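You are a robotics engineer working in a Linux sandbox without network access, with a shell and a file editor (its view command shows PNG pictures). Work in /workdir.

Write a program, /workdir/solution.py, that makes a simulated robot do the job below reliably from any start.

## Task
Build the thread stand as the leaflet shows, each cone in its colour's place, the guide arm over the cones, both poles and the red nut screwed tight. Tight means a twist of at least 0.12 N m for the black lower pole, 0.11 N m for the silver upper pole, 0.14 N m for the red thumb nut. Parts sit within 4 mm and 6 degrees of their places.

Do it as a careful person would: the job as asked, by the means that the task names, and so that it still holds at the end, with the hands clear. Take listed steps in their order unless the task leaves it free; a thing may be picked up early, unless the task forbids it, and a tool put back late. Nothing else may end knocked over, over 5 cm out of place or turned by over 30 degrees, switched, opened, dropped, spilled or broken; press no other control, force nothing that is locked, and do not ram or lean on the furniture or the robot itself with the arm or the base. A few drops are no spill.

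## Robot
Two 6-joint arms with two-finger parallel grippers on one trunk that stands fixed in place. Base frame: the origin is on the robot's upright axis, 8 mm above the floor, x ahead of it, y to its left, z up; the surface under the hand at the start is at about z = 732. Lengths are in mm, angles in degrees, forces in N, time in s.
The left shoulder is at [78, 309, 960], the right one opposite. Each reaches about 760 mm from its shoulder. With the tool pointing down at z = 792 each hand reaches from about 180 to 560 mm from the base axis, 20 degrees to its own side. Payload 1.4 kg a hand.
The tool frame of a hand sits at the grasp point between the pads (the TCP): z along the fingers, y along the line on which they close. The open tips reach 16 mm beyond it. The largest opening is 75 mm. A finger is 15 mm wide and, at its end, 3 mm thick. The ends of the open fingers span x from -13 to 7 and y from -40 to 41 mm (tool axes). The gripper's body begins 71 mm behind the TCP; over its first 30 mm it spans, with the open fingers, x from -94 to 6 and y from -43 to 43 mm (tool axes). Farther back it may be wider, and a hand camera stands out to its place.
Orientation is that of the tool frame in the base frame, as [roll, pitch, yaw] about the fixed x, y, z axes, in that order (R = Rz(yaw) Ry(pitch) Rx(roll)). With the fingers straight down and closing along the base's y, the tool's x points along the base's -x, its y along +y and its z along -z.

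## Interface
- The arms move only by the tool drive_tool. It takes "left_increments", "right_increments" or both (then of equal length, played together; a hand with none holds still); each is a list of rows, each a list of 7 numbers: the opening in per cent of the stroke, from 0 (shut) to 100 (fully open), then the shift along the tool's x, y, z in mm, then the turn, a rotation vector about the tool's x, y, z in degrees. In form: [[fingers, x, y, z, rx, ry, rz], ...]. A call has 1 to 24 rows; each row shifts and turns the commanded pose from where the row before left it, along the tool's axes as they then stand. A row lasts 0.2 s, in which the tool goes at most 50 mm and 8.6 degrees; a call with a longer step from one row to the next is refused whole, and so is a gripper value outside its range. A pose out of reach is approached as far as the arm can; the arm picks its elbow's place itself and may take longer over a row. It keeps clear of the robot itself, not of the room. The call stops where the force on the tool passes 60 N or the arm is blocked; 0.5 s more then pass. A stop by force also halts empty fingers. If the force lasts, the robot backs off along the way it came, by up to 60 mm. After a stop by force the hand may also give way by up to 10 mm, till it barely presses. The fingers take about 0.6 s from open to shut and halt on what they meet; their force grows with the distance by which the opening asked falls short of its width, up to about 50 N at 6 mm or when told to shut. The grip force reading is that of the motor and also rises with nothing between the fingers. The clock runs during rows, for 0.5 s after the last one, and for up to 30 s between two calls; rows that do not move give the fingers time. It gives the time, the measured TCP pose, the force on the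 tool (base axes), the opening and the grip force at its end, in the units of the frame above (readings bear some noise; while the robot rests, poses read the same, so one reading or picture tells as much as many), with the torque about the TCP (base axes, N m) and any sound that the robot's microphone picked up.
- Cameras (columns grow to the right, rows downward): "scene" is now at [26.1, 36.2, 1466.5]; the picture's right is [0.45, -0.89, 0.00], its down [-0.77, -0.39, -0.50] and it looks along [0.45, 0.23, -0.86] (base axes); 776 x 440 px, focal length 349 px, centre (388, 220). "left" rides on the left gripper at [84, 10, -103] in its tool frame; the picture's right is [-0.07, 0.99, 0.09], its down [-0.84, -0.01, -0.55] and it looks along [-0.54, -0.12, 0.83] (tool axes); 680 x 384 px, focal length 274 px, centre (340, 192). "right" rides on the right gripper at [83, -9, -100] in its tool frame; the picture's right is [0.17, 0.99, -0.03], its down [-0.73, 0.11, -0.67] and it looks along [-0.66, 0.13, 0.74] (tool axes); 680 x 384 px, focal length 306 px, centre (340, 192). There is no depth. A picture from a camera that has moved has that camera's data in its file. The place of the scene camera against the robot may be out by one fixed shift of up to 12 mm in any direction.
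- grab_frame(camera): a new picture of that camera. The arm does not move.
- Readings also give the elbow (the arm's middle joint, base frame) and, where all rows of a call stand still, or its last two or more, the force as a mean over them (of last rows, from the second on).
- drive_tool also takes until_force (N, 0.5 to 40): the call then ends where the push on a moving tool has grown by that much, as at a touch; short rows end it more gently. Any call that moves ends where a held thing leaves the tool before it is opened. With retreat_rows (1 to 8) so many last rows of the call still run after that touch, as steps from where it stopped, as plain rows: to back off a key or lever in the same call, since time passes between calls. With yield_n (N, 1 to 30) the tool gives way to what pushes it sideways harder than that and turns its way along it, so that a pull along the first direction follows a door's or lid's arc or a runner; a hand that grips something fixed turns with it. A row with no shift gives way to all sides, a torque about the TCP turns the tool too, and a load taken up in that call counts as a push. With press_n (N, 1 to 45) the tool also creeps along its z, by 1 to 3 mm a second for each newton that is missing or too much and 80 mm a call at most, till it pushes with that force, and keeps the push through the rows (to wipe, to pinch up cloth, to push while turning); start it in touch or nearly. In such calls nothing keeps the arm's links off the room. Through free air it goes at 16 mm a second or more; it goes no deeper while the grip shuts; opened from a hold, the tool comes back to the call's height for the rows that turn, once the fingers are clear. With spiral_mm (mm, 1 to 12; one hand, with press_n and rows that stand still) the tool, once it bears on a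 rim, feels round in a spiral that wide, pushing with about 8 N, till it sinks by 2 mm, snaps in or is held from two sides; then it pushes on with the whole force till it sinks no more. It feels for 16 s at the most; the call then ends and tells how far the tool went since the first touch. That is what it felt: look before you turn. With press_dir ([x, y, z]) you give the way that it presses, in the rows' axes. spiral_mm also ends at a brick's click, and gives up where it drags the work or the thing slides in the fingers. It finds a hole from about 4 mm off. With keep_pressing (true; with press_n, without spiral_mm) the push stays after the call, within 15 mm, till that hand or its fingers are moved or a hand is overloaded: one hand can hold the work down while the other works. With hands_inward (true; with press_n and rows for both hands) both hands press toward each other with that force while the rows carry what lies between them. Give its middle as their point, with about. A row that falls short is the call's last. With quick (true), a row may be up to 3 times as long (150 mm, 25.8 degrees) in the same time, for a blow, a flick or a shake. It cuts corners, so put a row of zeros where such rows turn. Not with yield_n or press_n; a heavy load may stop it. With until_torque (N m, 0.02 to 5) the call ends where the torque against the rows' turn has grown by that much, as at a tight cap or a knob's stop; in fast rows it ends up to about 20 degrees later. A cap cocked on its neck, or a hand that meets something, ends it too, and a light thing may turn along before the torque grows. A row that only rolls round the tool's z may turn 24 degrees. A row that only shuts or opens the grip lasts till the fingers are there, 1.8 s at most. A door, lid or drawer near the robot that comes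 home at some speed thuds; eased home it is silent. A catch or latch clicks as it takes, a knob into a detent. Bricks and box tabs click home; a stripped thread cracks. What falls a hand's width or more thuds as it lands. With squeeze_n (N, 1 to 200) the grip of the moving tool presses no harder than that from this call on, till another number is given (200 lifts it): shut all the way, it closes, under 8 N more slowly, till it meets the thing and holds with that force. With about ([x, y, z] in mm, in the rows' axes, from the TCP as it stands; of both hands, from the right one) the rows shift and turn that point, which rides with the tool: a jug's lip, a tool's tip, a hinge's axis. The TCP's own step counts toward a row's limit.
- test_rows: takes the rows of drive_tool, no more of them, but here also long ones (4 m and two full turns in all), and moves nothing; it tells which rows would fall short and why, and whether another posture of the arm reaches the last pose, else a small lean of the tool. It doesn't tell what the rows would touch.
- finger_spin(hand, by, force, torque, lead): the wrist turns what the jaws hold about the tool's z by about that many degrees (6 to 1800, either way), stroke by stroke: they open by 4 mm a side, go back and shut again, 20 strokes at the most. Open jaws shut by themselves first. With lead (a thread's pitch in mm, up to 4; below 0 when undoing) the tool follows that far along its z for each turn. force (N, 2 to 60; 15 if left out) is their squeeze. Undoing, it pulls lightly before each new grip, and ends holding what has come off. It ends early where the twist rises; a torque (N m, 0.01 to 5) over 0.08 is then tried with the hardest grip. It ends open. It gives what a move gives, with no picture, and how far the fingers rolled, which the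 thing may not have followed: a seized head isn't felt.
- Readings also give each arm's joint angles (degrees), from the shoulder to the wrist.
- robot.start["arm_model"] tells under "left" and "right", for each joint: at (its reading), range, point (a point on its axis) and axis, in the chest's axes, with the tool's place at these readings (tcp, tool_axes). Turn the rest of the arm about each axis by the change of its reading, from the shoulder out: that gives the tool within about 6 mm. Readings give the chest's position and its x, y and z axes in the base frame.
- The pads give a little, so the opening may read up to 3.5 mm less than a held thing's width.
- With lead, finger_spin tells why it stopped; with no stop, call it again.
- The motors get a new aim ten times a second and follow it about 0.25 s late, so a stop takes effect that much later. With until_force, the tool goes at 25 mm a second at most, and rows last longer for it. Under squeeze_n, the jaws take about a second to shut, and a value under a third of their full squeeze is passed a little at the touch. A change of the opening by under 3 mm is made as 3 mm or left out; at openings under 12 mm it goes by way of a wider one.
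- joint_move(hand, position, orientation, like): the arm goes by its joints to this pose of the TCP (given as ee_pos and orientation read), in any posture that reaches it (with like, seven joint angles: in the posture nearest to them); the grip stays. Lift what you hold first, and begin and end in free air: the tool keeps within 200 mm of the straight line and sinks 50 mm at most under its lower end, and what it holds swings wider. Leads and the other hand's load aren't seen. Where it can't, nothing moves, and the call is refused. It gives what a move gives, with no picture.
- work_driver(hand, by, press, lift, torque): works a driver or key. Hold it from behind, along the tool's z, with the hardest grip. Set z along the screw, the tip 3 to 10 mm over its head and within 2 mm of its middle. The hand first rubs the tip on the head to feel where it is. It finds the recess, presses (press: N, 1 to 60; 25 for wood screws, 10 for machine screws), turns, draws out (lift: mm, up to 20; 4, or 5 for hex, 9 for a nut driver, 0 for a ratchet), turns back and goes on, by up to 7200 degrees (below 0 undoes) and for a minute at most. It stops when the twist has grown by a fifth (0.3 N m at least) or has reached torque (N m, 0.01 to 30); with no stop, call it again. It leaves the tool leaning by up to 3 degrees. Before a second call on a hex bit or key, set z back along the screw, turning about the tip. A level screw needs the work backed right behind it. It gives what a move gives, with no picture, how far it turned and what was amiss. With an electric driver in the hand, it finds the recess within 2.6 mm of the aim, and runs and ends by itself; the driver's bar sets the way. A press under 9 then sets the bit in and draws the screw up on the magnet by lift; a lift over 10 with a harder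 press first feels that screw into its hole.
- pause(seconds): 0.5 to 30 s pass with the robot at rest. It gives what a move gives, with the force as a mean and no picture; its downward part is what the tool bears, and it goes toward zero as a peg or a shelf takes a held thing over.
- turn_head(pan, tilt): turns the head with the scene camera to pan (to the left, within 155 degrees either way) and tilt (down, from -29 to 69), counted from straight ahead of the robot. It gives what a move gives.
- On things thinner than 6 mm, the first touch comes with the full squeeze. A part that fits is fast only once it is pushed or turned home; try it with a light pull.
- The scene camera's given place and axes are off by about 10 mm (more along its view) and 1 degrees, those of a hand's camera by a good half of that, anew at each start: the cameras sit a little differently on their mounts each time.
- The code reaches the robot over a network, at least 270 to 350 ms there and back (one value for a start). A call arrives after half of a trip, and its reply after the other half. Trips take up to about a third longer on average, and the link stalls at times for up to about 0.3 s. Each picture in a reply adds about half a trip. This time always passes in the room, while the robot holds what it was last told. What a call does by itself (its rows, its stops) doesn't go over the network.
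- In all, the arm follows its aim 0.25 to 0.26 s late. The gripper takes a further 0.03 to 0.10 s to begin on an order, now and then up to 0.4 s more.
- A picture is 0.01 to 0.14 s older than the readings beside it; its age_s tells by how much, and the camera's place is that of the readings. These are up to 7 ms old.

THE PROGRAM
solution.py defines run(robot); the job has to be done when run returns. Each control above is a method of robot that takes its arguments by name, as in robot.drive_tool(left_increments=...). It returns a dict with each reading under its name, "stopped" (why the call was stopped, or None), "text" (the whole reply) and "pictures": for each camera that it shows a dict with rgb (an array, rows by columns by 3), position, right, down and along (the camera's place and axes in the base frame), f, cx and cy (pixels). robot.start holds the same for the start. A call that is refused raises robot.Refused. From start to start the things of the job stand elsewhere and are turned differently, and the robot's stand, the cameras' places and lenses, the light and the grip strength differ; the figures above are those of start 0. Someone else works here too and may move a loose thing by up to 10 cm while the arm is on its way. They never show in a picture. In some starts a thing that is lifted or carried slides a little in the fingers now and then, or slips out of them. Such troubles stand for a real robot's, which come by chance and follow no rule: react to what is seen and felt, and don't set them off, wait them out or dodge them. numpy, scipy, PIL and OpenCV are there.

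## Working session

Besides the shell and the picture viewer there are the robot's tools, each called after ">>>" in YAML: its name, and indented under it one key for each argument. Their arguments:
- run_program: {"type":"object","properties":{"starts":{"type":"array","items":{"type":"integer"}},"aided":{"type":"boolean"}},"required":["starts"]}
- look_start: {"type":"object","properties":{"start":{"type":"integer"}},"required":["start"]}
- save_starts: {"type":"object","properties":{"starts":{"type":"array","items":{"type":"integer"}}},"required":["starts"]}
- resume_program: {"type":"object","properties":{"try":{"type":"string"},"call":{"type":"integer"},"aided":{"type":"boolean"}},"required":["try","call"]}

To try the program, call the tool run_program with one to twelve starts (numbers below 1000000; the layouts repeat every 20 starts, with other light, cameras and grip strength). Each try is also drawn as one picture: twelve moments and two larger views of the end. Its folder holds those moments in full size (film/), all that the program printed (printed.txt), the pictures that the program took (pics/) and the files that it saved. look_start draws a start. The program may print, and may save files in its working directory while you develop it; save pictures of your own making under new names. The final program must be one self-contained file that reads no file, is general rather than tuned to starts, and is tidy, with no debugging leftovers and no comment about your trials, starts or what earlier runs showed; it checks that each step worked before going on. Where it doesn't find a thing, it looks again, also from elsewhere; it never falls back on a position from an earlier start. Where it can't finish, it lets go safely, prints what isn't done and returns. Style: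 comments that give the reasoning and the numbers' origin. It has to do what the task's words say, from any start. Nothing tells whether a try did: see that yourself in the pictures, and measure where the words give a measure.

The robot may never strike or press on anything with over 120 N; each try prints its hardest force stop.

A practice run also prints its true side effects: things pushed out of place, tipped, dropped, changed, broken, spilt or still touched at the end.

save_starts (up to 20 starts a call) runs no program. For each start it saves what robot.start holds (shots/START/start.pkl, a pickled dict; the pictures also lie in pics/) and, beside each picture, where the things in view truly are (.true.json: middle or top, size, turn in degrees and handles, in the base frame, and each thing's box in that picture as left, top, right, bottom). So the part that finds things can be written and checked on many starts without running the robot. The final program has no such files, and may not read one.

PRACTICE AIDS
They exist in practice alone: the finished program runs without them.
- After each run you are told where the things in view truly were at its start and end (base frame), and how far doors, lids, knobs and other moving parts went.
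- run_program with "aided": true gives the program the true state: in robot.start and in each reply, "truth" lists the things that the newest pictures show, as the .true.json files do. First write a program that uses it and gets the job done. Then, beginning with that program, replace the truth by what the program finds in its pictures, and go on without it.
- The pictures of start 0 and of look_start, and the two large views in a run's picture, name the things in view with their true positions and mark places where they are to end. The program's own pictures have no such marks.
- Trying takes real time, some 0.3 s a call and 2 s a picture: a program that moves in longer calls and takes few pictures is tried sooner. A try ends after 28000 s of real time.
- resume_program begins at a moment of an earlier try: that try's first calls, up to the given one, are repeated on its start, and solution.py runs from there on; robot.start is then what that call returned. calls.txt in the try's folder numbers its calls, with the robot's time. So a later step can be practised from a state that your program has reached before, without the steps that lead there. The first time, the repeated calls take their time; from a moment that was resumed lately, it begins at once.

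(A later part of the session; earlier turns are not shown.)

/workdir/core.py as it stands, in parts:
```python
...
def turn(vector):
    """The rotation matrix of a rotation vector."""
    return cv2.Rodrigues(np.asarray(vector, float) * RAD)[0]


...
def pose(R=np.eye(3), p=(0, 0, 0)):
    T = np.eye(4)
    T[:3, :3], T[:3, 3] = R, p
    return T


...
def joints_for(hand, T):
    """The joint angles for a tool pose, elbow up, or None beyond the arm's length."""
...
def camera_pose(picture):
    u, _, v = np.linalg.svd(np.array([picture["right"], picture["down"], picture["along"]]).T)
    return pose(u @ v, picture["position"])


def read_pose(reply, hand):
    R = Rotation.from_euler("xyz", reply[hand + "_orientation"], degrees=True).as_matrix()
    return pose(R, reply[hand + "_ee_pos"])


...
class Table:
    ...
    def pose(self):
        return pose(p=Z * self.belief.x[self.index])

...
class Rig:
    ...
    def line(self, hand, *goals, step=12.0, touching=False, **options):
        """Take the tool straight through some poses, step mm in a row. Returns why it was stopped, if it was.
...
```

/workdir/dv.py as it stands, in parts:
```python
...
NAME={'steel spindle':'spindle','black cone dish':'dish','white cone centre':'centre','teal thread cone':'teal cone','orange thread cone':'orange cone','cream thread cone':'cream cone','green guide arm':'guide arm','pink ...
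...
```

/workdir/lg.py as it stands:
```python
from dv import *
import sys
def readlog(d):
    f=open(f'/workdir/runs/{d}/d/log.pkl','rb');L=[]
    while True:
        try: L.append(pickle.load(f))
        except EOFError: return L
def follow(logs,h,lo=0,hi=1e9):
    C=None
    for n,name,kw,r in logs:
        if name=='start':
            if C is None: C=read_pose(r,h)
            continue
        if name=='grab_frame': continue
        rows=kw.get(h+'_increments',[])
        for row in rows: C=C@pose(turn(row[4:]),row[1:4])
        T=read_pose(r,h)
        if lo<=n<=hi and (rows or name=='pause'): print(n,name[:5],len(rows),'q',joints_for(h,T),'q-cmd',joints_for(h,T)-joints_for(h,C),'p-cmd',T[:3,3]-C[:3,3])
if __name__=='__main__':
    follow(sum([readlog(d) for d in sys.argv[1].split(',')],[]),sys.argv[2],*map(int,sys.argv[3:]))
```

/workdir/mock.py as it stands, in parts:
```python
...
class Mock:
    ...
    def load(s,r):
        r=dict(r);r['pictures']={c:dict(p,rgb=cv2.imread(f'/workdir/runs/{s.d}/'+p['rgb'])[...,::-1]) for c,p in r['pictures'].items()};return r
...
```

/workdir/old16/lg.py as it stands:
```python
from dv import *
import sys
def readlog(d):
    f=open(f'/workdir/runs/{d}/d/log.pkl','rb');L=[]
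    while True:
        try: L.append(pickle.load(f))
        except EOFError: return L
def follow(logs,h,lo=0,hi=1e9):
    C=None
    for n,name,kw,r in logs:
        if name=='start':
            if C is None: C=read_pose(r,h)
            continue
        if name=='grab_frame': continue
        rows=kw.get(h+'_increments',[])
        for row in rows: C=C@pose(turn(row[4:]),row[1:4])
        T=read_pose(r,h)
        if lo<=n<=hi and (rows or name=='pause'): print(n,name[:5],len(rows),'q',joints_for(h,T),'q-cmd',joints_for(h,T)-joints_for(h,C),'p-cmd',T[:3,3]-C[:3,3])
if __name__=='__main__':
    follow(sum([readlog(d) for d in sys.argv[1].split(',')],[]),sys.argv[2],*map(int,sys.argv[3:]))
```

```bash
cd /workdir; cat > /tmp/b.py <<'E'
import pickle,numpy as np,cv2
np.set_printoptions(precision=2,suppress=True,linewidth=170)
M=np.full((6*220,4*420,3),255,np.uint8);col=[(255,0,0),(0,160,0),(0,0,255),(0,160,200),(200,0,200)]
for k,s in enumerate((102,103,105,106,107)):
    R=pickle.load(open(f'/tmp/R_016_start{s}.pkl','rb'))
    for h in ('left','right'):
        r=[x for x in R if x['h']==h];p=np.array([x['play'] for x in r]);sg=np.array([np.sqrt(x['P'].diagonal()) for x in r]);ok=sg[:,4]<.12
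        print(s,h,len(r),ok.sum(),'std',p[ok].std(0),'sg',np.median(sg[ok],0))
    for x in R:
        sg=np.sqrt(x['P'].diagonal())
        if (np.abs(x['play'])>np.maximum(.6,5*sg)).any(): print('  ',x['n'],x['h'],x['nf'],'q',x['q'].round(),'play',x['play'],'tau',x['tau'][3:])
        for j in range(6):
            if sg[j]<.12:
                for c,v in enumerate((x['tau'][j]/[1,12,8,3,1.2,.06][j],x['dir'][j]/3.3+np.random.randn()*.01,x['q'][j]/170,x['n']/600-1)):
                    cv2.circle(M,(int(c*420+210+200*v),int(j*220+110-np.clip(x['play'][j],-1,1)*105)),2,col[k],1 if x['h']=='left' else -1)
for j in range(6): cv2.line(M,(0,j*220+110),(1680,j*220+110),(0,0,0));cv2.line(M,(0,j*220),(1680,j*220),(150,150,150))
cv2.imwrite('/tmp/m.png',M)
E
python /tmp/b.py | head -70
```

```text
102 left 148 37 std [0.12 0.09 0.12 0.12 0.15 0.09] sg [0.06 0.09 0.15 0.15 0.11 0.09]
102 right 22 16 std [0.29 0.08 0.22 0.45 0.05 0.18] sg [0.07 0.11 0.19 0.16 0.11 0.09]
   287 right 10 q [ 43.  54.  29.  68.  20. -33.] play [ 0.64 -0.11  0.38  0.85  0.03  0.4 ] tau [ 0.69 -0.16  0.  ]
   296 right 10 q [ 43.  54.  29.  68.  20. -33.] play [ 0.65 -0.06  0.38  0.85  0.03  0.42] tau [ 0.69 -0.16  0.  ]
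   306 right 10 q [ 43.  54.  29.  68.  20. -33.] play [ 0.68 -0.12  0.37  0.85 -0.03  0.46] tau [ 0.69 -0.16  0.  ]
   321 right 10 q [ 43.  54.  28.  69.  20. -33.] play [ 0.67 -0.1   0.37  0.84 -0.05  0.49] tau [ 0.7  -0.16  0.  ]
   330 right 11 q [ 43.  54.  28.  69.  20. -33.] play [ 0.65 -0.06  0.38  0.84 -0.02  0.48] tau [ 0.7  -0.16  0.  ]
   342 right 11 q [ 43.  54.  28.  69.  20. -33.] play [ 0.65 -0.06  0.35  0.88 -0.05  0.45] tau [ 0.7  -0.16  0.  ]
   356 right 11 q [ 43.  54.  28.  69.  20. -33.] play [ 0.6  -0.07  0.37  0.86  0.04  0.41] tau [ 0.7  -0.16  0.  ]
103 left 223 81 std [0.13 0.1  0.13 0.18 0.11 0.13] sg [0.05 0.09 0.14 0.15 0.09 0.08]
103 right 30 11 std [0.07 0.08 0.07 0.06 0.12 0.07] sg [0.06 0.12 0.21 0.16 0.09 0.08]
   772 left 2 q [-8. 31. 61. 41. -2.  1.] play [-0.36  0.04 -0.03  0.01  0.87 -0.68] tau [1.08 0.01 0.  ]
   783 left 2 q [-8. 31. 61. 41. -2.  1.] play [-0.22 -0.04  0.11 -0.09  1.04 -0.91] tau [1.08 0.01 0.  ]
   785 left 2 q [-8. 32. 58. 43. -2.  1.] play [-0.24 -0.01 -0.08  0.05  0.9  -0.89] tau [1.09 0.01 0.  ]
   788 left 2 q [-8. 32. 58. 44. -2.  1.] play [-0.36 -0.05 -0.01 -0.01  0.98 -0.87] tau [1.07 0.02 0.  ]
   793 left 2 q [-8. 32. 59. 43. -2.  1.] play [-0.18 -0.12  0.09  0.02  0.75 -0.75] tau [1.06 0.02 0.  ]
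   795 left 2 q [-8. 34. 56. 46. -2.  1.] play [-0.24  0.04  0.05 -0.    0.94 -0.81] tau [1.04 0.02 0.  ]
   798 left 2 q [-8. 32. 58. 43. -2.  2.] play [-0.21  0.04 -0.06  0.01  0.83 -0.75] tau [1.08 0.02 0.  ]
   804 left 2 q [-8. 31. 61. 41. -2.  2.] play [-0.   -0.15  0.09 -0.02  0.72 -0.65] tau [1.08 0.02 0.  ]
   806 left 2 q [-8. 32. 58. 44. -3.  2.] play [-0.11  0.04 -0.01  0.01  0.86 -0.67] tau [1.07 0.02 0.  ]
   809 left 2 q [-8. 32. 58. 44. -3.  2.] play [-0.19  0.01 -0.04 -0.02  0.81 -0.65] tau [1.07 0.02 0.  ]
   817 left 2 q [-8. 33. 57. 45. -3.  2.] play [-0.28  0.02  0.03  0.02  0.85 -0.62] tau [1.05 0.02 0.  ]
   820 left 2 q [-8. 32. 58. 44. -3.  2.] play [-0.14  0.02 -0.03  0.    0.84 -0.61] tau [1.07 0.02 0.  ]
   891 left 2 q [-8. 30. 64. 38. -2.  1.] play [ 0.29 -0.07  0.13 -0.04 -0.81  0.58] tau [1.1  0.01 0.  ]
   974 left 3 q [-20.  41.  49.  53.  47. -43.] play [ 0.17 -0.    0.15 -0.34 -0.29  0.68] tau [ 0.8  -0.32 -0.  ]
   1062 left 2 q [-19.  40.  52.  50.  47. -44.] play [-0.35  0.14  0.26 -0.19  1.42 -1.08] tau [ 0.81 -0.31 -0.  ]
   1067 left 2 q [-20.  40.  53.  49.  47. -43.] play [-0.61  0.17  0.36 -0.08  2.3  -1.28] tau [ 0.82 -0.31 -0.  ]
   1138 left 3 q [-18.  22.  82.  29.  13. -13.] play [ 0.1  -0.49  0.49  0.11 -1.03  0.43] tau [ 1.08 -0.08  0.  ]
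   1141 left 4 q [-20.  15.  83.  35.  14. -14.] play [ 0.57 -0.31  0.19  0.21 -1.34  0.96] tau [ 1.09 -0.09  0.  ]
   1160 right 6 q [51. 20. 80. 22. -2. -2.] play [ 0.73  0.13 -0.13 -0.04 -1.31  0.92] tau [1.27 0.01 0.  ]
105 left 103 76 std [0.13 0.09 0.08 0.09 0.08 0.05] sg [0.05 0.06 0.11 0.12 0.08 0.06]
105 right 149 83 std [0.16 0.08 0.08 0.08 0.21 0.18] sg [0.05 0.08 0.14 0.13 0.07 0.07]
   987 right 3 q [ 19.  38.  60.  30.  40. -32.] play [ 0.21 -0.04 -0.01 -0.03 -0.63  0.4 ] tau [ 1.08 -0.21  0.  ]
   994 right 3 q [ 19.  39.  59.  31.  39. -32.] play [ 0.16 -0.04 -0.01  0.02 -0.67  0.5 ] tau [ 1.08 -0.21  0.  ]
   1000 right 3 q [ 19.  39.  58.  32.  40. -32.] play [ 0.19 -0.1   0.05  0.02 -0.63  0.38] tau [ 1.07 -0.22  0.  ]
   1006 right 3 q [ 19.  39.  59.  32.  39. -32.] play [ 0.27 -0.08  0.03 -0.07 -0.87  0.48] tau [ 1.07 -0.22  0.  ]
   1012 right 3 q [ 19.  39.  59.  31.  40. -32.] play [ 0.29 -0.08 -0.03  0.06 -0.88  0.43] tau [ 1.07 -0.22  0.  ]
   1018 right 3 q [ 19.  39.  59.  31.  40. -32.] play [ 0.32 -0.06 -0.03 -0.02 -1.01  0.63] tau [ 1.07 -0.22  0.  ]
   1024 right 3 q [ 19.  38.  60.  31.  40. -32.] play [ 0.2  -0.14  0.03  0.03 -0.94  0.53] tau [ 1.08 -0.22  0.  ]
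   1031 right 3 q [ 19.  38.  60.  30.  40. -32.] play [ 0.32 -0.14  0.    0.08 -1.02  0.45] tau [ 1.07 -0.22  0.  ]
   1037 right 3 q [ 19.  38.  61.  29.  39. -32.] play [ 0.38 -0.11 -0.   -0.03 -1.23  0.69] tau [ 1.09 -0.21  0.  ]
   1043 right 3 q [ 19.  39.  60.  31.  40. -32.] play [ 0.38 -0.13 -0.02  0.01 -1.25  0.73] tau [ 1.07 -0.22  0.  ]
   1049 right 3 q [ 19.  38.  60.  30.  40. -32.] play [ 0.2  -0.19  0.08  0.07 -1.16  0.63] tau [ 1.08 -0.21  0.  ]
   1062 right 3 q [ 19.  39.  58.  32.  40. -32.] play [-0.14  0.1   0.17 -0.13  1.19 -1.56] tau [ 1.07 -0.22  0.  ]
   1068 right 2 q [ 19.  39.  60.  30.  40. -32.] play [ 0.1   0.01  0.02 -0.12  0.3  -1.16] tau [ 1.08 -0.21  0.  ]
   1101 right 5 q [34. 39. 49. 55.  2. -6.] play [ 0.02  0.05  0.11 -0.04 -0.64  0.79] tau [ 0.89 -0.01  0.  ]
   1107 right 5 q [34. 38. 53. 52.  2. -6.] play [-0.08 -0.11  0.24 -0.11 -0.43  0.75] tau [ 0.9  -0.01  0.  ]
106 left 215 143 std [0.13 0.08 0.09 0.1  0.11 0.12] sg [0.05 0.06 0.09 0.1  0.08 0.07]
106 right 46 28 std [0.17 0.07 0.08 0.06 0.1  0.1 ] sg [0.06 0.11 0.13 0.14 0.09 0.08]
   915 left 2 q [-21.  28.  64.  51.   4.   0.] play [ 0.02 -0.14  0.07  0.23  0.31 -0.88] tau [ 0.9  -0.03 -0.  ]
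   920 left 2 q [-21.  29.  60.  54.   4.   0.] play [-0.   -0.1   0.    0.05  0.29 -0.7 ] tau [ 0.89 -0.03 -0.  ]
   931 left 2 q [-21.  29.  63.  51.   3.   1.] play [-0.35 -0.14  0.05  0.25  1.2  -2.07] tau [ 0.89 -0.03 -0.  ]
   934 left 2 q [-21.  26.  56.  61.   3.   1.] play [-0.24 -0.12 -0.03  0.2   1.11 -1.83] tau [ 0.89 -0.03 -0.  ]
   1088 left 2 q [-37.  37.  62.  58.  64. -63.] play [-0.22  0.1   0.3   0.26  0.82 -1.92] tau [ 0.47 -0.45 -0.  ]
107 left 211 117 std [0.14 0.07 0.09 0.1  0.11 0.08] sg [0.05 0.07 0.14 0.15 0.09 0.08]
107 right 84 73 std [0.12 0.08 0.1  0.09 0.1  0.06] sg [0.05 0.07 0.12 0.11 0.08 0.07]
   1153 left 2 q [-11.  33.  57.  48.   1.   3.] play [-0.13 -0.    0.02 -0.04 -0.23  0.72] tau [ 0.99 -0.01 -0.  ]
   1155 left 2 q [-11.  35.  53.  51.   1.   3.] play [ 0.06  0.24  0.05 -0.24 -0.61  0.8 ] tau [ 0.97 -0.01 -0.  ]
   1156 right 2 q [ 37.  43.  38.  41.  19. -13.] play [-0.23  0.08  0.08 -0.39  0.21  1.11] tau [ 1.25 -0.09  0.  ]
   1158 left 2 q [-11.  36.  51.  54.   1.   3.] play [ 0.29  0.36  0.06 -0.37 -1.19  0.91] tau [ 0.95 -0.01 -0.  ]
   1169 left 2 q [-11.  34.  55.  50.   1.   3.] play [ 0.11  0.03 -0.19  0.23 -1.02  1.75] tau [ 0.98 -0.01 -0.  ]
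   1171 left 2 q [-11.  35.  52.  52.   1.   3.] play [ 0.19 -0.01 -0.01  0.08 -1.31  1.8 ] tau [ 0.98 -0.01 -0.  ]
   1172 right 2 q [ 37.  43.  38.  41.  19. -13.] play [ 0.62 -0.14  0.06 -0.12 -1.62  1.45] tau [ 1.25 -0.09  0.  ]
   1174 left 2 q [-11.  35.  52.  53.   2.   2.] play [ 0.43 -0.05 -0.1   0.14 -1.34  1.9 ] tau [ 0.97 -0.02 -0.  ]
   1180 left 2 q [-11.  34.  56.  49.   2.   2.] play [ 0.46 -0.15  0.13 -0.05 -1.32  1.6 ] tau [ 0.98 -0.02 -0.  ]
   1182 left 2 q [-11.  35.  53.  52.   2.   2.] play [ 0.46  0.18 -0.15 -0.   -1.28  1.75] tau [ 0.96 -0.02 -0.  ]
   1183 right 2 q [ 37.  43.  38.  41.  19. -13.] play [ 0.6  -0.1   0.   -0.11 -1.63  1.27] tau [ 1.25 -0.09  0.  ]
   1185 left 2 q [-12.  36.  50.  54.   2.   2.] play [ 0.51  0.29 -0.18  0.04 -1.3   1.7 ] tau [ 0.95 -0.02 -0.  ]
   1196 left 2 q [-12.  34.  54.  50.   2.   2.] play [ 0.52  0.09  0.03  0.22 -1.29  1.68] tau [ 0.98 -0.02 -0.  ]
   1198 left 2 q [-12.  35.  52.  53.   2.   2.] play [ 0.86  0.49  0.02 -0.21 -1.84  1.82] tau [ 0.96 -0.02 -0.  ]
```

View /tmp/m.png

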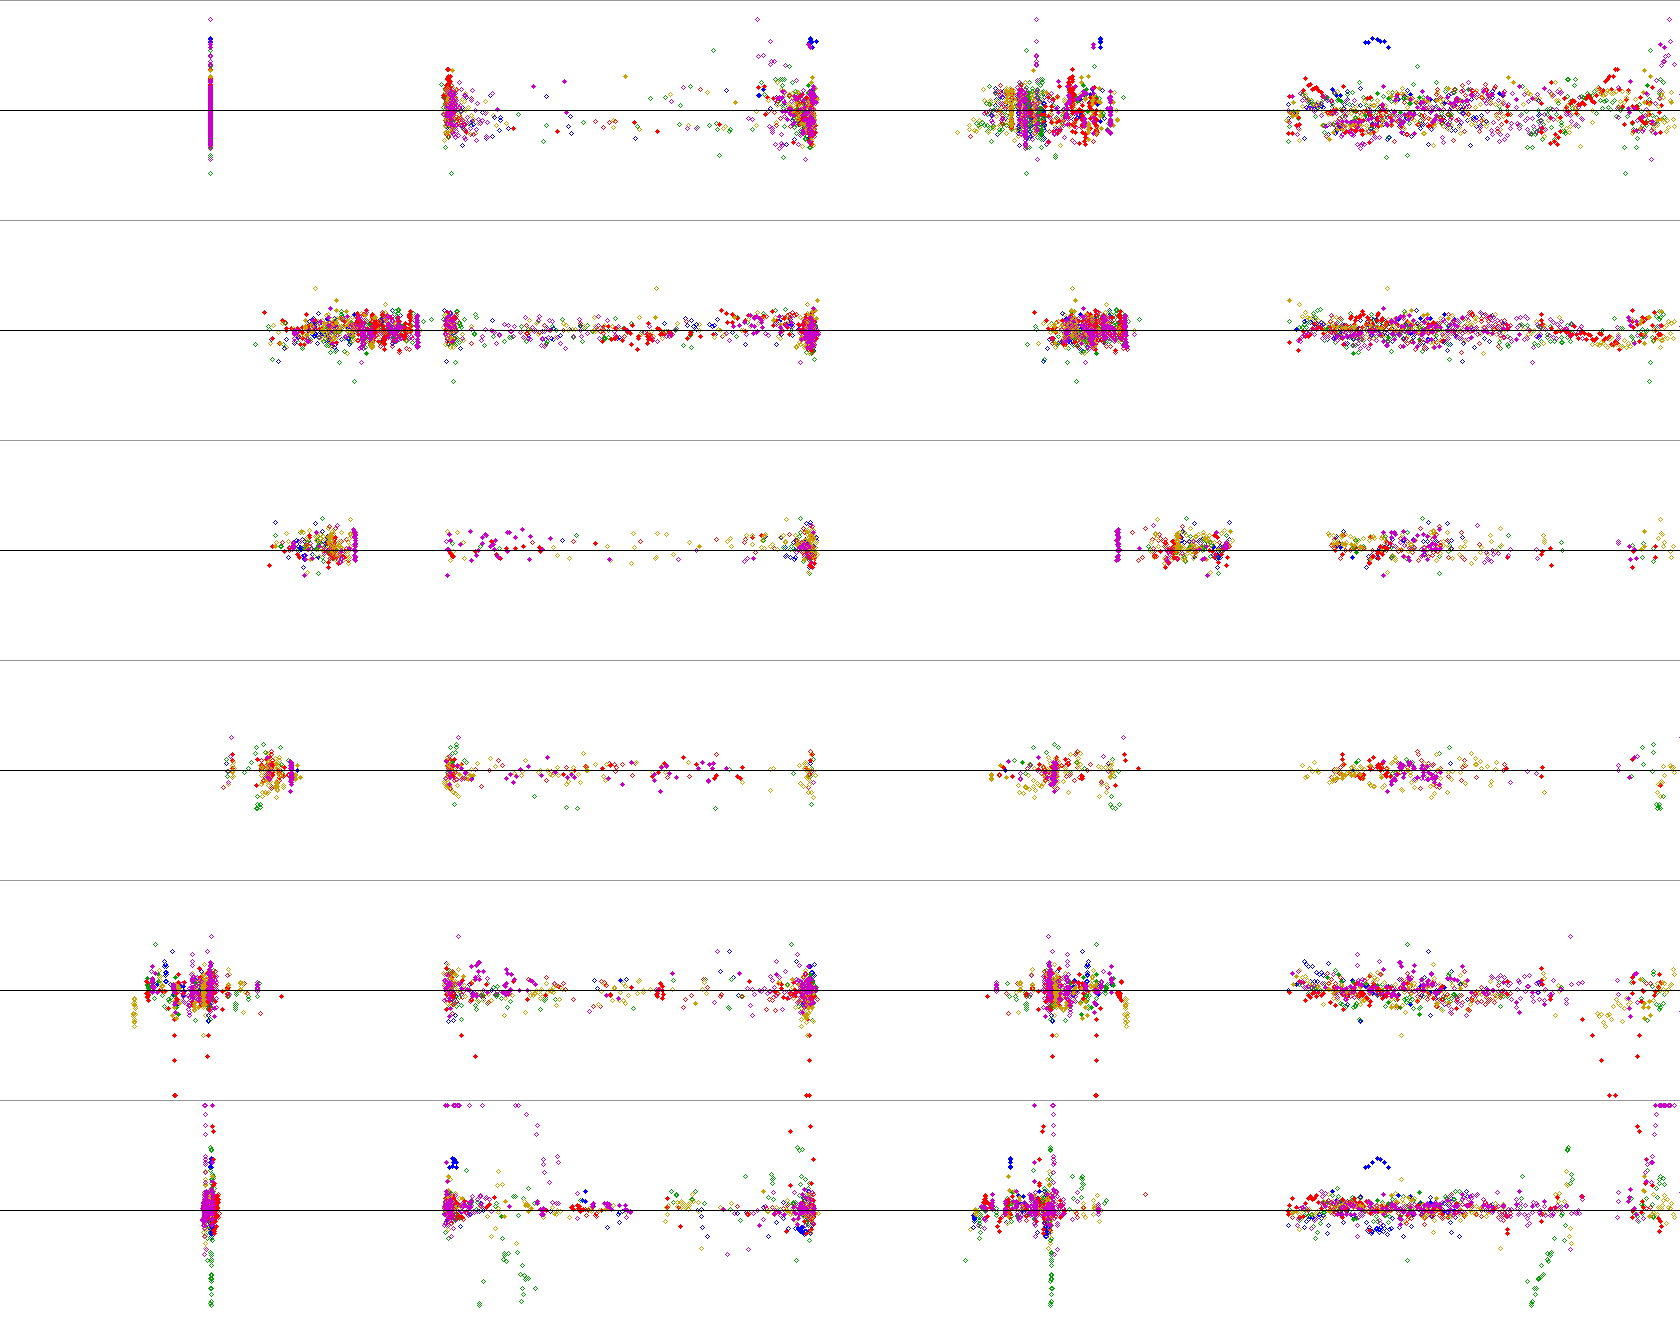

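```bash
cd /workdir; cat > /tmp/b.py <<'E'
import sys;sys.path[:0]=['/workdir']
from lg import *
for n,name,kw,r in readlog('016_start102'):
    if 282<=n<=290 and name!='grab_frame': print(n,list(kw),r['right_force'],r['right_ft_torque'],r['right_joint angles'],joints_for('right',read_pose(r,'right')),r['right_ee_pos'])
    if n==287: print({k:v for k,v in r['pictures']['right'].items()})
R=pickle.load(open('/tmp/R_016_start102.pkl','rb'))
for x in R:
    if x['h']=='right': print(x['n'],x['nf'],x['q'].round(),x['play'],x['F'])
E
python /tmp/b.py; for s in 107; do sed -n '/done 16 /,$p' runs/016_start$s/d/out.txt | cut -c1-110 | grep -v '^ *File\|^    [a-z~ ]'; done
```

```text
282 ['left_increments'] [-0.1, -2.3, 0.7] [-0.03, -0.02, 0.03] [-67.8, -1.5, 0.0, 92.7, 63.9, 87.6, -4.6] [-67.8   -1.43  92.68  63.96   2.45  -4.63] [184.4, -595.5, 1042.0]
283 ['left_increments'] [1.0, -2.7, 0.1] [-0.03, -0.01, 0.0] [-67.8, -1.5, 0.0, 92.7, 63.9, 87.6, -4.6] [-67.8   -1.43  92.68  63.96   2.45  -4.63] [184.4, -595.5, 1042.0]
284 ['right_increments'] [7.0, 2.3, 2.5] [-0.03, 0.04, -0.03] [23.4, 44.0, 0.0, 41.3, 66.9, 73.2, -27.8] [ 23.43  44.01  41.32  66.89  16.78 -27.77] [525.6, -67.3, 999.9]
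285 ['right_increments'] [0.8, 0.3, 0.5] [0.0, -0.04, 0.03] [43.1, 54.1, 0.0, 29.1, 68.3, 69.7, -33.4] [ 43.09  53.87  29.71  67.93  20.33 -33.34] [438.7, 102.3, 975.7]
{'position': array([ 427.3,  -21.4, 1010.5]), 'right': array([-0.99, -0.01, -0.11]), 'down': array([-0.11,  0.29,  0.95]), 'along': array([ 0.02,  0.96, -0.29]), 'f': 274.4, 'cx': 340.0, 'cy': 192.0, 'age_s': 0.042, 'rgb': 'd/0287_right.png'}
288 ['left_increments', 'until_force'] [-1.6, 0.6, 1.4] [0.02, -0.03, -0.05] [43.1, 54.2, 0.0, 29.1, 68.3, 69.7, -33.4] [ 43.16  54.12  29.22  68.26  20.29 -33.41] [438.3, 102.6, 975.6]
290 ['left_increments'] [-1.6, -0.5, 0.1] [0.01, -0.03, -0.07] [43.1, 54.2, 0.0, 29.1, 68.3, 69.7, -33.4] [ 43.13  54.3   28.89  68.48  20.39 -33.45] [438.3, 102.6, 975.5]
67 12 [ 26.  53.  71.  14.  52. -42.] [-0.06 -0.02 -0.08  0.    0.16  0.15] [2.9, 1.4, 1.1]
80 12 [ 26.  53.  70.  14.  52. -42.] [-0.04  0.01  0.01 -0.07  0.05  0.12] [0.5, -0.1, 2.0]
188 14 [ 36.  22. 139. -44.  22.  -9.] [ 0.19 -0.19  0.17  0.01 -0.05  0.17] [0.0, 0.8, 3.1]
198 14 [ 36.  22. 139. -44.  22.  -9.] [ 0.14 -0.03  0.04 -0.   -0.02  0.09] [0.0, 0.6, 2.4]
211 14 [ 36.  22. 139. -44.  22.  -9.] [ 0.14 -0.01  0.02 -0.02 -0.01  0.08] [0.1, 0.4, 1.8]
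248 12 [ 43.  32. 123. -38.  21.  -8.] [-0.11  0.02 -0.07 -0.    0.09  0.03] [0.0, -0.5, 2.2]
287 10 [ 43.  54.  29.  68.  20. -33.] [ 0.64 -0.11  0.38  0.85  0.03  0.4 ] [0.8, 0.3, 0.5]
296 10 [ 43.  54.  29.  68.  20. -33.] [ 0.65 -0.06  0.38  0.85  0.03  0.42] [0.2, 0.3, 1.1]
306 10 [ 43.  54.  29.  68.  20. -33.] [ 0.68 -0.12  0.37  0.85 -0.03  0.46] [-2.9, -3.7, -2.3]
321 10 [ 43.  54.  28.  69.  20. -33.] [ 0.67 -0.1   0.37  0.84 -0.05  0.49] [-4.9, -4.1, -2.4]
330 11 [ 43.  54.  28.  69.  20. -33.] [ 0.65 -0.06  0.38  0.84 -0.02  0.48] [0.2, -0.5, 0.5]
342 11 [ 43.  54.  28.  69.  20. -33.] [ 0.65 -0.06  0.35  0.88 -0.05  0.45] [-4.0, -3.5, -2.5]
356 11 [ 43.  54.  28.  69.  20. -33.] [ 0.6  -0.07  0.37  0.86  0.04  0.41] [-3.8, -3.7, -1.2]
386 14 [ 26.  14. 121.  -8.  41. -27.] [ 0.1   0.1  -0.02 -0.1  -0.04  0.14] [-1.0, 0.0, 2.6]
421 14 [ 34.  25. 105.  -6.  39. -23.] [ 0.15 -0.04  0.07 -0.17 -0.13  0.13] [0.1, 0.4, 3.1]
452 10 [ 41.  38.  85.  -0.  37. -21.] [ 0.07  0.11 -0.06 -0.15  0.03  0.07] [-3.3, -2.8, 1.5]
482 15 [ 26.  14. 120.  -7.  41. -26.] [ 0.1   0.11 -0.05 -0.07 -0.02  0.08] [0.4, -0.6, 2.2]
522 13 [ 34.  26. 104.  -5.  39. -23.] [ 0.06  0.15 -0.3   0.21  0.02 -0.01] [3.7, 0.0, 0.5]
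554 8 [ 41.  38.  84.   1.  37. -21.] [ 0.05  0.1  -0.14 -0.02  0.04 -0.01] [0.4, 0.0, 1.7]
678 4 [ 30.  31.  84.  10.  39. -22.] [ 0.17  0.14 -0.07 -0.2  -0.07  0.03] [-3.9, -2.3, -0.5]
687 4 [ 30.  31.  84.  10.  39. -22.] [ 0.16  0.08 -0.02 -0.18 -0.07 -0.02] [-3.4, -1.4, -1.0]
698 4 [ 30.  31.  84.  10.  39. -22.] [ 0.14  0.07 -0.02 -0.16 -0.04 -0.01] [-3.7, -2.6, -1.0]
1038 == done 16 screw upper pole t=1625 real 2074 cpu 102
1039 guide arm [377.1   60.82 731.96] 11 Hold(hand='left', height=8, bite=0, pitch=42, side=50) True
1063    hover [ 0.61 -0.26  4.98] m 1.00 F [-4.0, 0.6, -3.1] 20.2
1064    lower 6 [-0.73  0.68 -9.49] m 1.00 F [6.0, -1.3, 1.5] 20.2
1065    lower 17 [ -1.03  -0.22 -20.08] m 1.00 F [8.5, -1.3, 2.3] 20.2
1066    lower 33 [ -0.31  -0.47 -28.75] m 1.00 F [6.6, -1.0, 5.9] 20.2
1068    rest [ -0.3    0.21 -26.98] m 0.92 F [-6.2, 0.2, -2.8] 20.2
1071    left [ -0.13  -0.34 -28.15] m 0.98 F [2.1, -0.7, -0.1] 38.2
1071 == done 17 fit_part guide arm t=1678 real 2161 cpu 108
1072 nut [ 436.78 -274.53  753.13] 64 Hold(hand='right', height=13, bite=3.5, pitch=36, side=None) [[  0.     
 [310.     0.   731.98]]
1098 nut [312.82   1.33 732.  ] 15 Hold(hand='left', height=13, bite=3.5, pitch=42, side=None) True
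1124    hover [ 0.03 -0.47  2.6 ] m 0.00 F [-2.7, 0.7, -2.4] 30.2
1125    lower 6 [ 0.13 -1.15 -1.92] m 0.00 F [4.1, -1.0, 5.9] 30.2
1127    rest [-0.22 -0.24 -1.11] m 0.00 F [-5.4, 0.9, -2.4] 30.2
1130 refit nut 1.2 mm 1.5 deg 0.68>0.84
1140    hover [-0.48 -0.9   2.03] m 0.00 F [5.9, -1.3, 3.1] 30.0
1141    lower 6 [ 0.83  0.54 -1.08] m 0.00 F [5.3, -1.2, 7.4] 29.8
1143    rest [ 0.52 -0.35 -0.93] m 0.00 F [-8.2, 0.2, -6.3] 29.8
1150    hover [-0.05 -0.44  2.53] m 0.00 F [7.6, -1.1, 3.2] 29.8
1151    lower 6 [ 1.07 -0.94 -1.59] m 0.00 F [0.3, -1.1, 4.5] 29.8
1153    rest [ 0.83 -0.5  -0.91] m 0.00 F [3.2, -0.7, 0.9] 29.8
1156 forgot [] found 0
1158 forgot [] found 0
1166    hover [0.34 0.09 2.57] m 0.00 F [-2.2, 1.0, -2.7] 29.8
1167    lower 6 [ 0.85  0.21 -1.45] m 0.00 F [-6.0, 0.6, -0.5] 29.8
1169    rest [ 0.64 -0.62 -0.28] m 0.00 F [-2.5, 0.5, 0.0] 29.8
1172 forgot [] found 0
1177    hover [-0.82 -0.01  3.16] m 0.00 F [-2.8, 0.7, -0.8] 29.8
1178    lower 6 [ 0.91 -1.18 -1.3 ] m 0.00 F [4.5, -0.6, 8.6] 29.8
1180    rest [ 0.79 -0.5  -0.69] m 0.00 F [-0.8, 1.8, 2.5] 29.8
1193    hover [-0.89 -0.57  2.24] m 0.00 F [-6.9, 1.5, -16.3] 29.8
1194    lower 6 [ 1.6  -0.46  0.43] m 0.00 F [6.7, 0.6, 2.8] 29.8
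1196    rest [ 0.24 -0.33  0.14] m 0.00 F [10.8, -1.5, -0.7] 29.8
1198 forgot [] found 0
1199 forgot [] found 0
1201 refit upper pole 0.9 mm 0.6 deg 0.26>0.80
1209    hover [-1.29  1.75  2.91] m 0.00 F [14.3, -2.4, -5.6] 29.8
1210    lower 6 [0.37 0.67 1.08] m 0.00 F [5.1, -0.4, 0.4] 29.8
1212    rest [-1.35 -0.44  0.41] m 0.00 F [-8.1, 1.6, -17.2] 29.8
1213 !! Trying again: the nut doesn't find its seat
1216   > stopped in row 3 (left hand): the held thing left the tool; the commanded pose is now the measured on
1225 !! Trying again: no hand can bring a nut to its seat
1228 forgot [('nut', [504.0, 798.0])] found 14
1241 forgot [] found 0
1243 forgot [] found 0
1251 !! Trying again: no loose nut can be found
1255 !! Trying again: no hand can bring a nut to its seat
1257 !! Trying again: no hand can bring a nut to its seat
1259 !! Trying again: no hand can bring a nut to its seat
1261 !! Trying again: no hand can bring a nut to its seat
1263 FAILED Traceback (most recent call last):
core.Trouble: no hand can bring a nut to its seat

1264 == done end t=1949 real 2797 cpu 132
```

```bash
cd /workdir; cat > tt.py <<'E'
"""tt.py run lo hi name[,name]: true places over time"""
import sys;sys.path[:0]=['/workdir']
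from lg import *
d,lo,hi,names=sys.argv[1],int(sys.argv[2]),int(sys.argv[3]),sys.argv[4].split(',');last=None
for n,name,kw,r in readlog(d):
    if lo<=n<=hi and r.get('truth'):
        s=[(NAME[t['name']][:6],t['centre'],{k[:4]:v for k,v in t.items() if k in sys.argv[5:]} or '') for t in r['truth'] if NAME.get(t['name']) in names]
        if s and s!=last: print(n,kw.get('camera'),*[x for y in s for x in y]);last=s
E
python - <<'E'
import sys;sys.path[:0]=['/workdir']
from lg import *
for n,name,kw,r in readlog('016_start107'):
    if n==1130: print([t for t in r['truth'] if 'nut' in t['name'] or 'guide' in t['name']])
E
python tt.py 016_start107 1110 1230 'nut,guide arm,upper pole'; ls runs/016_start107/d/o11[1-4]*
```

```text
[{'name': 'green guide arm', 'centre': [565.0, 176.0, 994.0], 'size': [200.0, 97.0, 20.0], 'yaw': -49.0, 'tilt': 2, 'foot_top_z': [982.0, 1006.0]}, {'name': 'red thumb nut', 'centre': [595.0, 200.0, 1034.0], 'size': [31.0, 31.0, 17.0], 'yaw': 72.0, 'tilt': 2, 'foot_top_z': [1025.0, 1043.0]}]
1110 None guide  [564.0, 177.0, 994.0]  upper  [593.0, 201.0, 949.0]  nut [334.0, 15.0, 739.0] 
1111 None guide  [564.0, 177.0, 994.0]  upper  [593.0, 201.0, 949.0]  nut [333.0, 14.0, 739.0] 
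1112 None guide  [564.0, 177.0, 994.0]  upper  [593.0, 201.0, 949.0]  nut [333.0, 15.0, 767.0] 
1113 None guide  [564.0, 177.0, 994.0]  upper  [593.0, 201.0, 949.0]  nut [593.0, 194.0, 1043.0] 
1114 None guide  [564.0, 177.0, 994.0]  upper  [593.0, 201.0, 949.0]  nut [593.0, 194.0, 1042.0] 
1118 None guide  [565.0, 177.0, 994.0]  upper  [594.0, 201.0, 949.0]  nut [595.0, 203.0, 1023.0] 
1120 None guide  [564.0, 177.0, 994.0]  upper  [593.0, 201.0, 949.0]  nut [595.0, 204.0, 1024.0] 
1122 None guide  [564.0, 177.0, 994.0]  upper  [593.0, 201.0, 949.0]  nut [594.0, 202.0, 1026.0] 
1123 None guide  [564.0, 177.0, 994.0]  upper  [593.0, 201.0, 949.0]  nut [594.0, 202.0, 1023.0] 
1124 None guide  [564.0, 177.0, 994.0]  upper  [593.0, 201.0, 949.0]  nut [594.0, 202.0, 1024.0] 
1125 None guide  [565.0, 176.0, 994.0]  upper  [594.0, 201.0, 949.0]  nut [594.0, 201.0, 1021.0] 
1128 None guide  [565.0, 176.0, 994.0]  upper  [593.0, 201.0, 949.0]  nut [595.0, 200.0, 1034.0] 
1131 None guide  [565.0, 176.0, 994.0]  upper  [593.0, 201.0, 949.0]  nut [593.0, 202.0, 1028.0] 
1133 None guide  [565.0, 176.0, 994.0]  upper  [593.0, 201.0, 949.0]  nut [592.0, 202.0, 1025.0] 
1134 None guide  [565.0, 176.0, 994.0]  upper  [593.0, 201.0, 949.0]  nut [592.0, 202.0, 1024.0] 
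1136 None guide  [565.0, 176.0, 994.0]  upper  [593.0, 201.0, 949.0]  nut [594.0, 202.0, 1025.0] 
1137 None guide  [564.0, 177.0, 994.0]  upper  [593.0, 201.0, 949.0]  nut [593.0, 201.0, 1022.0] 
1139 None guide  [564.0, 177.0, 994.0]  upper  [593.0, 201.0, 949.0]  nut [594.0, 202.0, 1026.0] 
1140 None guide  [564.0, 177.0, 994.0]  upper  [593.0, 201.0, 949.0]  nut [593.0, 202.0, 1023.0] 
1141 None guide  [565.0, 176.0, 994.0]  upper  [594.0, 201.0, 949.0]  nut [594.0, 201.0, 1021.0] 
1142 None guide  [565.0, 177.0, 994.0]  upper  [594.0, 201.0, 949.0]  nut [594.0, 201.0, 1021.0] 
1144 None guide  [565.0, 176.0, 994.0]  upper  [593.0, 201.0, 949.0]  nut [595.0, 201.0, 1029.0] 
1147 None guide  [565.0, 176.0, 994.0]  upper  [593.0, 201.0, 949.0]  nut [593.0, 201.0, 1026.0] 
1148 left guide  [565.0, 176.0, 994.0]  upper  [593.0, 201.0, 949.0]  nut [593.0, 201.0, 1025.0] 
1149 None guide  [565.0, 176.0, 994.0]  upper  [593.0, 201.0, 949.0]  nut [593.0, 202.0, 1026.0] 
1150 None guide  [565.0, 176.0, 994.0]  upper  [593.0, 201.0, 949.0]  nut [593.0, 202.0, 1023.0] 
1151 None guide  [565.0, 176.0, 994.0]  upper  [594.0, 201.0, 949.0]  nut [594.0, 201.0, 1021.0] 
1154 None guide  [564.0, 176.0, 994.0]  upper  [593.0, 201.0, 949.0]  nut [592.0, 201.0, 1021.0] 
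1157 None guide  [563.0, 175.0, 995.0]  upper  [592.0, 200.0, 950.0]  nut [591.0, 200.0, 1022.0] 
1159 None guide  [564.0, 176.0, 994.0]  upper  [593.0, 201.0, 949.0]  nut [592.0, 201.0, 1021.0] 
1160 None guide  [565.0, 176.0, 994.0]  upper  [593.0, 201.0, 949.0]  nut [596.0, 201.0, 1032.0] 
1161 None guide  [565.0, 176.0, 994.0]  upper  [593.0, 201.0, 949.0]  nut [597.0, 203.0, 1031.0] 
1162 None guide  [565.0, 176.0, 994.0]  upper  [593.0, 201.0, 949.0]  nut [595.0, 203.0, 1028.0] 
1163 None guide  [565.0, 176.0, 994.0]  upper  [593.0, 201.0, 949.0]  nut [594.0, 203.0, 1023.0] 
1164 None guide  [565.0, 176.0, 994.0]  upper  [593.0, 201.0, 949.0]  nut [594.0, 202.0, 1026.0] 
1165 None guide  [565.0, 176.0, 994.0]  upper  [593.0, 201.0, 949.0]  nut [593.0, 202.0, 1022.0] 
1166 None guide  [565.0, 176.0, 994.0]  upper  [593.0, 201.0, 949.0]  nut [594.0, 202.0, 1023.0] 
1167 None guide  [566.0, 176.0, 994.0]  upper  [594.0, 201.0, 949.0]  nut [594.0, 201.0, 1021.0] 
1170 None guide  [565.0, 176.0, 994.0]  upper  [593.0, 201.0, 949.0]  nut [595.0, 201.0, 1028.0] 
1173 None guide  [565.0, 176.0, 994.0]  upper  [593.0, 201.0, 949.0]  nut [593.0, 204.0, 1028.0] 
1174 left guide  [565.0, 176.0, 994.0]  upper  [593.0, 201.0, 949.0]  nut [593.0, 204.0, 1029.0] 
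1175 None guide  [566.0, 175.0, 994.0]  upper  [594.0, 201.0, 949.0]  nut [592.0, 203.0, 1023.0] 
1176 None guide  [565.0, 176.0, 994.0]  upper  [593.0, 201.0, 949.0]  nut [593.0, 202.0, 1027.0] 
1177 None guide  [565.0, 176.0, 994.0]  upper  [593.0, 201.0, 949.0]  nut [593.0, 201.0, 1024.0] 
1178 None guide  [566.0, 175.0, 994.0]  upper  [594.0, 201.0, 949.0]  nut [594.0, 201.0, 1021.0] 
1181 None guide  [565.0, 176.0, 994.0]  upper  [593.0, 201.0, 949.0]  nut [593.0, 201.0, 1021.0] 
1184 None guide  [564.0, 175.0, 994.0]  upper  [593.0, 201.0, 949.0]  nut [592.0, 200.0, 1021.0] 
1186 None guide  [565.0, 176.0, 994.0]  upper  [593.0, 201.0, 949.0]  nut [593.0, 201.0, 1021.0] 
1187 None guide  [564.0, 175.0, 994.0]  upper  [593.0, 201.0, 949.0]  nut [592.0, 201.0, 1021.0] 
1188 None guide  [564.0, 175.0, 994.0]  upper  [592.0, 201.0, 949.0]  nut [592.0, 201.0, 1021.0] 
1189 None guide  [565.0, 175.0, 994.0]  upper  [593.0, 201.0, 949.0]  nut [593.0, 201.0, 1021.0] 
1190 None guide  [565.0, 176.0, 994.0]  upper  [593.0, 201.0, 949.0]  nut [593.0, 201.0, 1021.0] 
1191 None guide  [564.0, 176.0, 994.0]  upper  [593.0, 201.0, 949.0]  nut [592.0, 201.0, 1021.0] 
1192 None guide  [564.0, 175.0, 994.0]  upper  [593.0, 201.0, 949.0]  nut [592.0, 201.0, 1021.0] 
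1193 None guide  [564.0, 175.0, 994.0]  upper  [592.0, 201.0, 949.0]  nut [592.0, 200.0, 1021.0] 
1194 None guide  [566.0, 175.0, 994.0]  upper  [594.0, 201.0, 949.0]  nut [594.0, 200.0, 1021.0] 
1195 None guide  [565.0, 175.0, 994.0]  upper  [593.0, 201.0, 949.0]  nut [593.0, 201.0, 1021.0] 
1197 None guide  [562.0, 173.0, 995.0]  upper  [590.0, 199.0, 950.0]  nut [589.0, 199.0, 1022.0] 
1200 None guide  [562.0, 173.0, 995.0]  upper  [590.0, 199.0, 950.0]  nut [589.0, 198.0, 1022.0] 
1202 None guide  [564.0, 175.0, 994.0]  upper  [592.0, 200.0, 949.0]  nut [592.0, 200.0, 1021.0] 
1203 None guide  [564.0, 175.0, 995.0]  upper  [592.0, 200.0, 949.0]  nut [592.0, 200.0, 1021.0] 
1204 None guide  [565.0, 176.0, 994.0]  upper  [593.0, 201.0, 949.0]  nut [593.0, 201.0, 1021.0] 
1205 None guide  [564.0, 175.0, 995.0]  upper  [592.0, 201.0, 949.0]  nut [592.0, 201.0, 1021.0] 
1206 None guide  [565.0, 176.0, 994.0]  upper  [593.0, 201.0, 949.0]  nut [593.0, 201.0, 1021.0] 
1210 None guide  [566.0, 175.0, 994.0]  upper  [594.0, 201.0, 949.0]  nut [594.0, 201.0, 1021.0] 
1211 None guide  [565.0, 176.0, 994.0]  upper  [593.0, 201.0, 949.0]  nut [593.0, 201.0, 1021.0] 
1213 None guide  [561.0, 173.0, 996.0]  upper  [590.0, 198.0, 951.0]  nut [588.0, 198.0, 1023.0] 
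1216 None guide  [565.0, 176.0, 994.0]  upper  [593.0, 201.0, 949.0]  nut [593.0, 201.0, 1021.0] 
runs/016_start107/d/o1116.jpg
runs/016_start107/d/o1117.jpg
runs/016_start107/d/o1119.jpg
runs/016_start107/d/o1127.jpg
runs/016_start107/d/o1129.jpg
runs/016_start107/d/o1130.jpg
runs/016_start107/d/o1132.jpg
runs/016_start107/d/o1143.jpg
runs/016_start107/d/o1145.jpg
runs/016_start107/d/o1146.jpg
runs/016_start107/d/o1148.jpg
```

```bash
cd /workdir; cat > /tmp/b.py <<'E'
import sys;sys.path[:0]=['/workdir']
from lg import *
d,h,lo,hi=sys.argv[1],sys.argv[2],int(sys.argv[3]),int(sys.argv[4]);C=None
L=readlog(d);M=inv(read_pose(L[0][3],h))@camera_pose(L[0][3]['pictures'][h])
for n,name,kw,r in L:
    if not lo<=n<=hi: continue
    if name=='grab_frame':
        if kw['camera']==h and C is not None:
            T=camera_pose(r['pictures'][h])@inv(M);print(n,'pic',r.get('t'),' '*22,T[:3,3]-C[:3,3])
        continue
    T=read_pose(r,h)
    if C is None: C=T;continue
    C0=C
    for row in kw.get(h+'_increments',[]): C=C@pose(turn(row[4:]),row[1:4])
    print(n,len(kw.get(h+'_increments',[])),r['t'],'dcmd',(C-C0)[:3,3].round(1),'off',(T-C)[:3,3].round(1),joints_for(h,T)-joints_for(h,C),r[h+'_force'],'S'*bool(r['stopped']))
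E
python /tmp/b.py 016_start107 left 1112 1153
```

```text
1113 19 1763.5 dcmd [255.6 183.8 271.5] off [-0.8 -4.7  3.2] [-0.34  0.3  -1.22  0.79 -0.4  -0.45] [3.1, -1.6, 3.6] 
1114 0 1769.2 dcmd [0. 0. 0.] off [-1.1 -4.2  2.4] [-0.29  0.2  -0.91  0.68 -0.42 -0.41] [2.3, -1.7, 2.4] 
1115 0 1770.7 dcmd [0. 0. 0.] off [-1.1 -4.2  2.4] [-0.3   0.37 -1.26  0.95 -0.42 -0.41] [3.4, -0.3, 2.3] 
1116 pic None                        [-0.79 -4.2   2.22]
1118 4 1773.7 dcmd [  0.9   6.3 -15.2] off [ 0.2 -2.1 -0.8] [-0.16  0.47 -0.71  0.5  -0.13 -0.2 ] [7.6, -0.9, 3.7] 
1119 pic None                        [ 0.13 -2.17 -1.19]
1120 1 1775.3 dcmd [-0.5 -1.6  1.1] off [ 0.6 -1.5 -1.4] [-0.16  0.79 -1.17  0.84  0.04  0.07] [5.2, -0.4, 0.6] 
1121 1 1776.4 dcmd [-0.5 -0.9  0.5] off [ 0.7 -0.8 -1.6] [-0.18  0.7  -0.97  0.7   0.27  0.33] [6.2, -0.7, 1.8] 
1122 1 1777.5 dcmd [-0.2 -0.8  0.3] off [ 0.6 -0.8  0. ] [-0.1   0.83 -1.56  1.15  0.    0.36] [3.7, -0.2, 1.5] 
1123 1 1778.6 dcmd [-0.  -0.2 -1.1] off [ 0.3 -0.4 -1.6] [-0.05  0.82 -1.25  1.06 -0.1   0.48] [5.9, -1.2, 2.8] 
1124 1 1779.7 dcmd [ 0.2 -0.3  0.8] off [ 0.4 -1.  -1.7] [-0.09  0.95 -1.49  1.22 -0.12  0.36] [-2.7, 0.7, -2.4] 
1125 5 1781.5 dcmd [ 0.2  0.3 -8.3] off [ 0.1 -1.9  2.1] [-0.09  0.81 -2.    1.61 -0.39  0.13] [4.1, -1.0, 5.9] 
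1126 1 1782.7 dcmd [-0.2 -1.   3.7] off [-0.1 -0.7 -1.2] [-0.02  0.68 -1.12  1.04 -0.24  0.26] [-5.4, 0.9, -2.4] 
1127 pic None                        [ 0.33 -0.35 -0.83]
1128 3 1784.8 dcmd [-0.2  0.1 10.1] off [ 1.5 -1.   1.8] [-0.02  0.54 -1.22  0.58 -0.25  0.29] [-4.5, 1.8, -2.7] 
1129 pic None                        [ 1.69 -0.79  2.04]
1131 2 1787.3 dcmd [-2.   0.4 -6.6] off [ 1.4 -0.6  3. ] [ 0.06  0.36 -1.14  0.48 -0.38  0.32] [-6.2, 1.3, -3.0] 
1132 pic None                        [ 1.66 -0.71  3.24]
1133 1 1789.0 dcmd [-0.2 -0.4 -2.3] off [ 0.5 -1.2  2.2] [-0.03  0.3  -0.98  0.57 -0.34  0.23] [1.1, 0.1, 1.3] 
1134 1 1790.1 dcmd [0.8 0.2 0. ] off [ 0.2 -1.2  1.5] [-0.02  0.33 -0.92  0.62 -0.4   0.28] [-6.2, 2.6, -3.9] 
1135 1 1791.1 dcmd [0.4 0.  0.5] off [-0.2 -1.2  1. ] [-0.03  0.33 -0.87  0.7  -0.42  0.3 ] [-5.7, 1.7, -2.7] 
1136 1 1792.2 dcmd [0.4 0.  0.5] off [ 0.9 -1.8  1.6] [-0.08  0.57 -1.32  0.74 -0.38  0.36] [1.4, -1.0, 1.3] 
1137 1 1793.5 dcmd [-0.7  0.4 -0.2] off [ 0.9 -1.  -0.8] [ 0.07  0.79 -1.29  0.84 -0.55  0.19] [-5.2, 0.4, -3.3] 
1138 1 1794.5 dcmd [-0.2 -0.5  1.6] off [ 1.  -1.2 -1.8] [ 0.06  0.75 -0.97  0.58 -0.56  0.06] [0.4, -0.1, -1.4] 
1139 1 1795.6 dcmd [-0.1  0.   1.2] off [ 1.6 -1.7  0.3] [-0.1   0.82 -1.48  0.76 -0.12 -0.06] [-2.7, 0.9, -2.7] 
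1140 1 1796.7 dcmd [-0.4  0.4 -1.1] off [ 0.8 -2.5 -1. ] [-0.3   0.84 -1.29  0.81  0.25 -0.24] [5.9, -1.3, 3.1] 
1141 4 1798.4 dcmd [ 0.7  0.8 -7.8] off [ 1.5 -2.   3.6] [-0.19  0.56 -1.63  0.83  0.09 -0.23] [5.3, -1.2, 7.4] 
1142 1 1799.5 dcmd [0.7 0.5 4.6] off [ 0.6 -2.  -0.6] [-0.16  0.88 -1.51  1.1  -0.06 -0.2 ] [-8.2, 0.2, -6.3] 
1143 pic None                        [ 0.81 -1.32 -0.58]
1144 2 1801.3 dcmd [-0.1  0.1  9.9] off [ 1.6 -1.9 -1.4] [-0.14  0.88 -1.23  0.6  -0.08  0.04] [7.7, -2.2, 2.8] 
1145 pic None                        [ 1.73 -1.66 -1.82]
1147 1 1803.6 dcmd [-1.4 -0.1 -2.7] off [ 1.1 -1.9 -1.8] [-0.09  0.98 -1.42  0.93 -0.35  0.32] [8.6, -2.4, 3.4] 
1148 pic None                        [ 1.02 -1.74 -2.42]
1149 1 1805.3 dcmd [ 0.4 -0.2 -0.9] off [ 1.  -1.7 -1.1] [-0.16  1.3  -2.21  1.59 -0.06  0.32] [-4.5, 1.0, -3.4] 
1150 1 1806.5 dcmd [ 0.1 -0.1 -1.2] off [ 1.  -1.6 -2.1] [-0.14  1.11 -1.64  1.17 -0.1   0.33] [7.6, -1.1, 3.2] 
1151 5 1808.3 dcmd [ 0.2 -0.2 -8.3] off [ 1.6 -2.   1.9] [-0.14  0.56 -1.27  0.59 -0.22  0.36] [0.3, -1.1, 4.5] 
1152 1 1809.4 dcmd [ 0.6 -0.4  4. ] off [ 0.5 -1.3 -1.3] [-0.09  0.71 -1.07  0.81 -0.18  0.29] [3.2, -0.7, 0.9] 
1153 pic None                        [ 0.54 -0.98 -1.56]
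```

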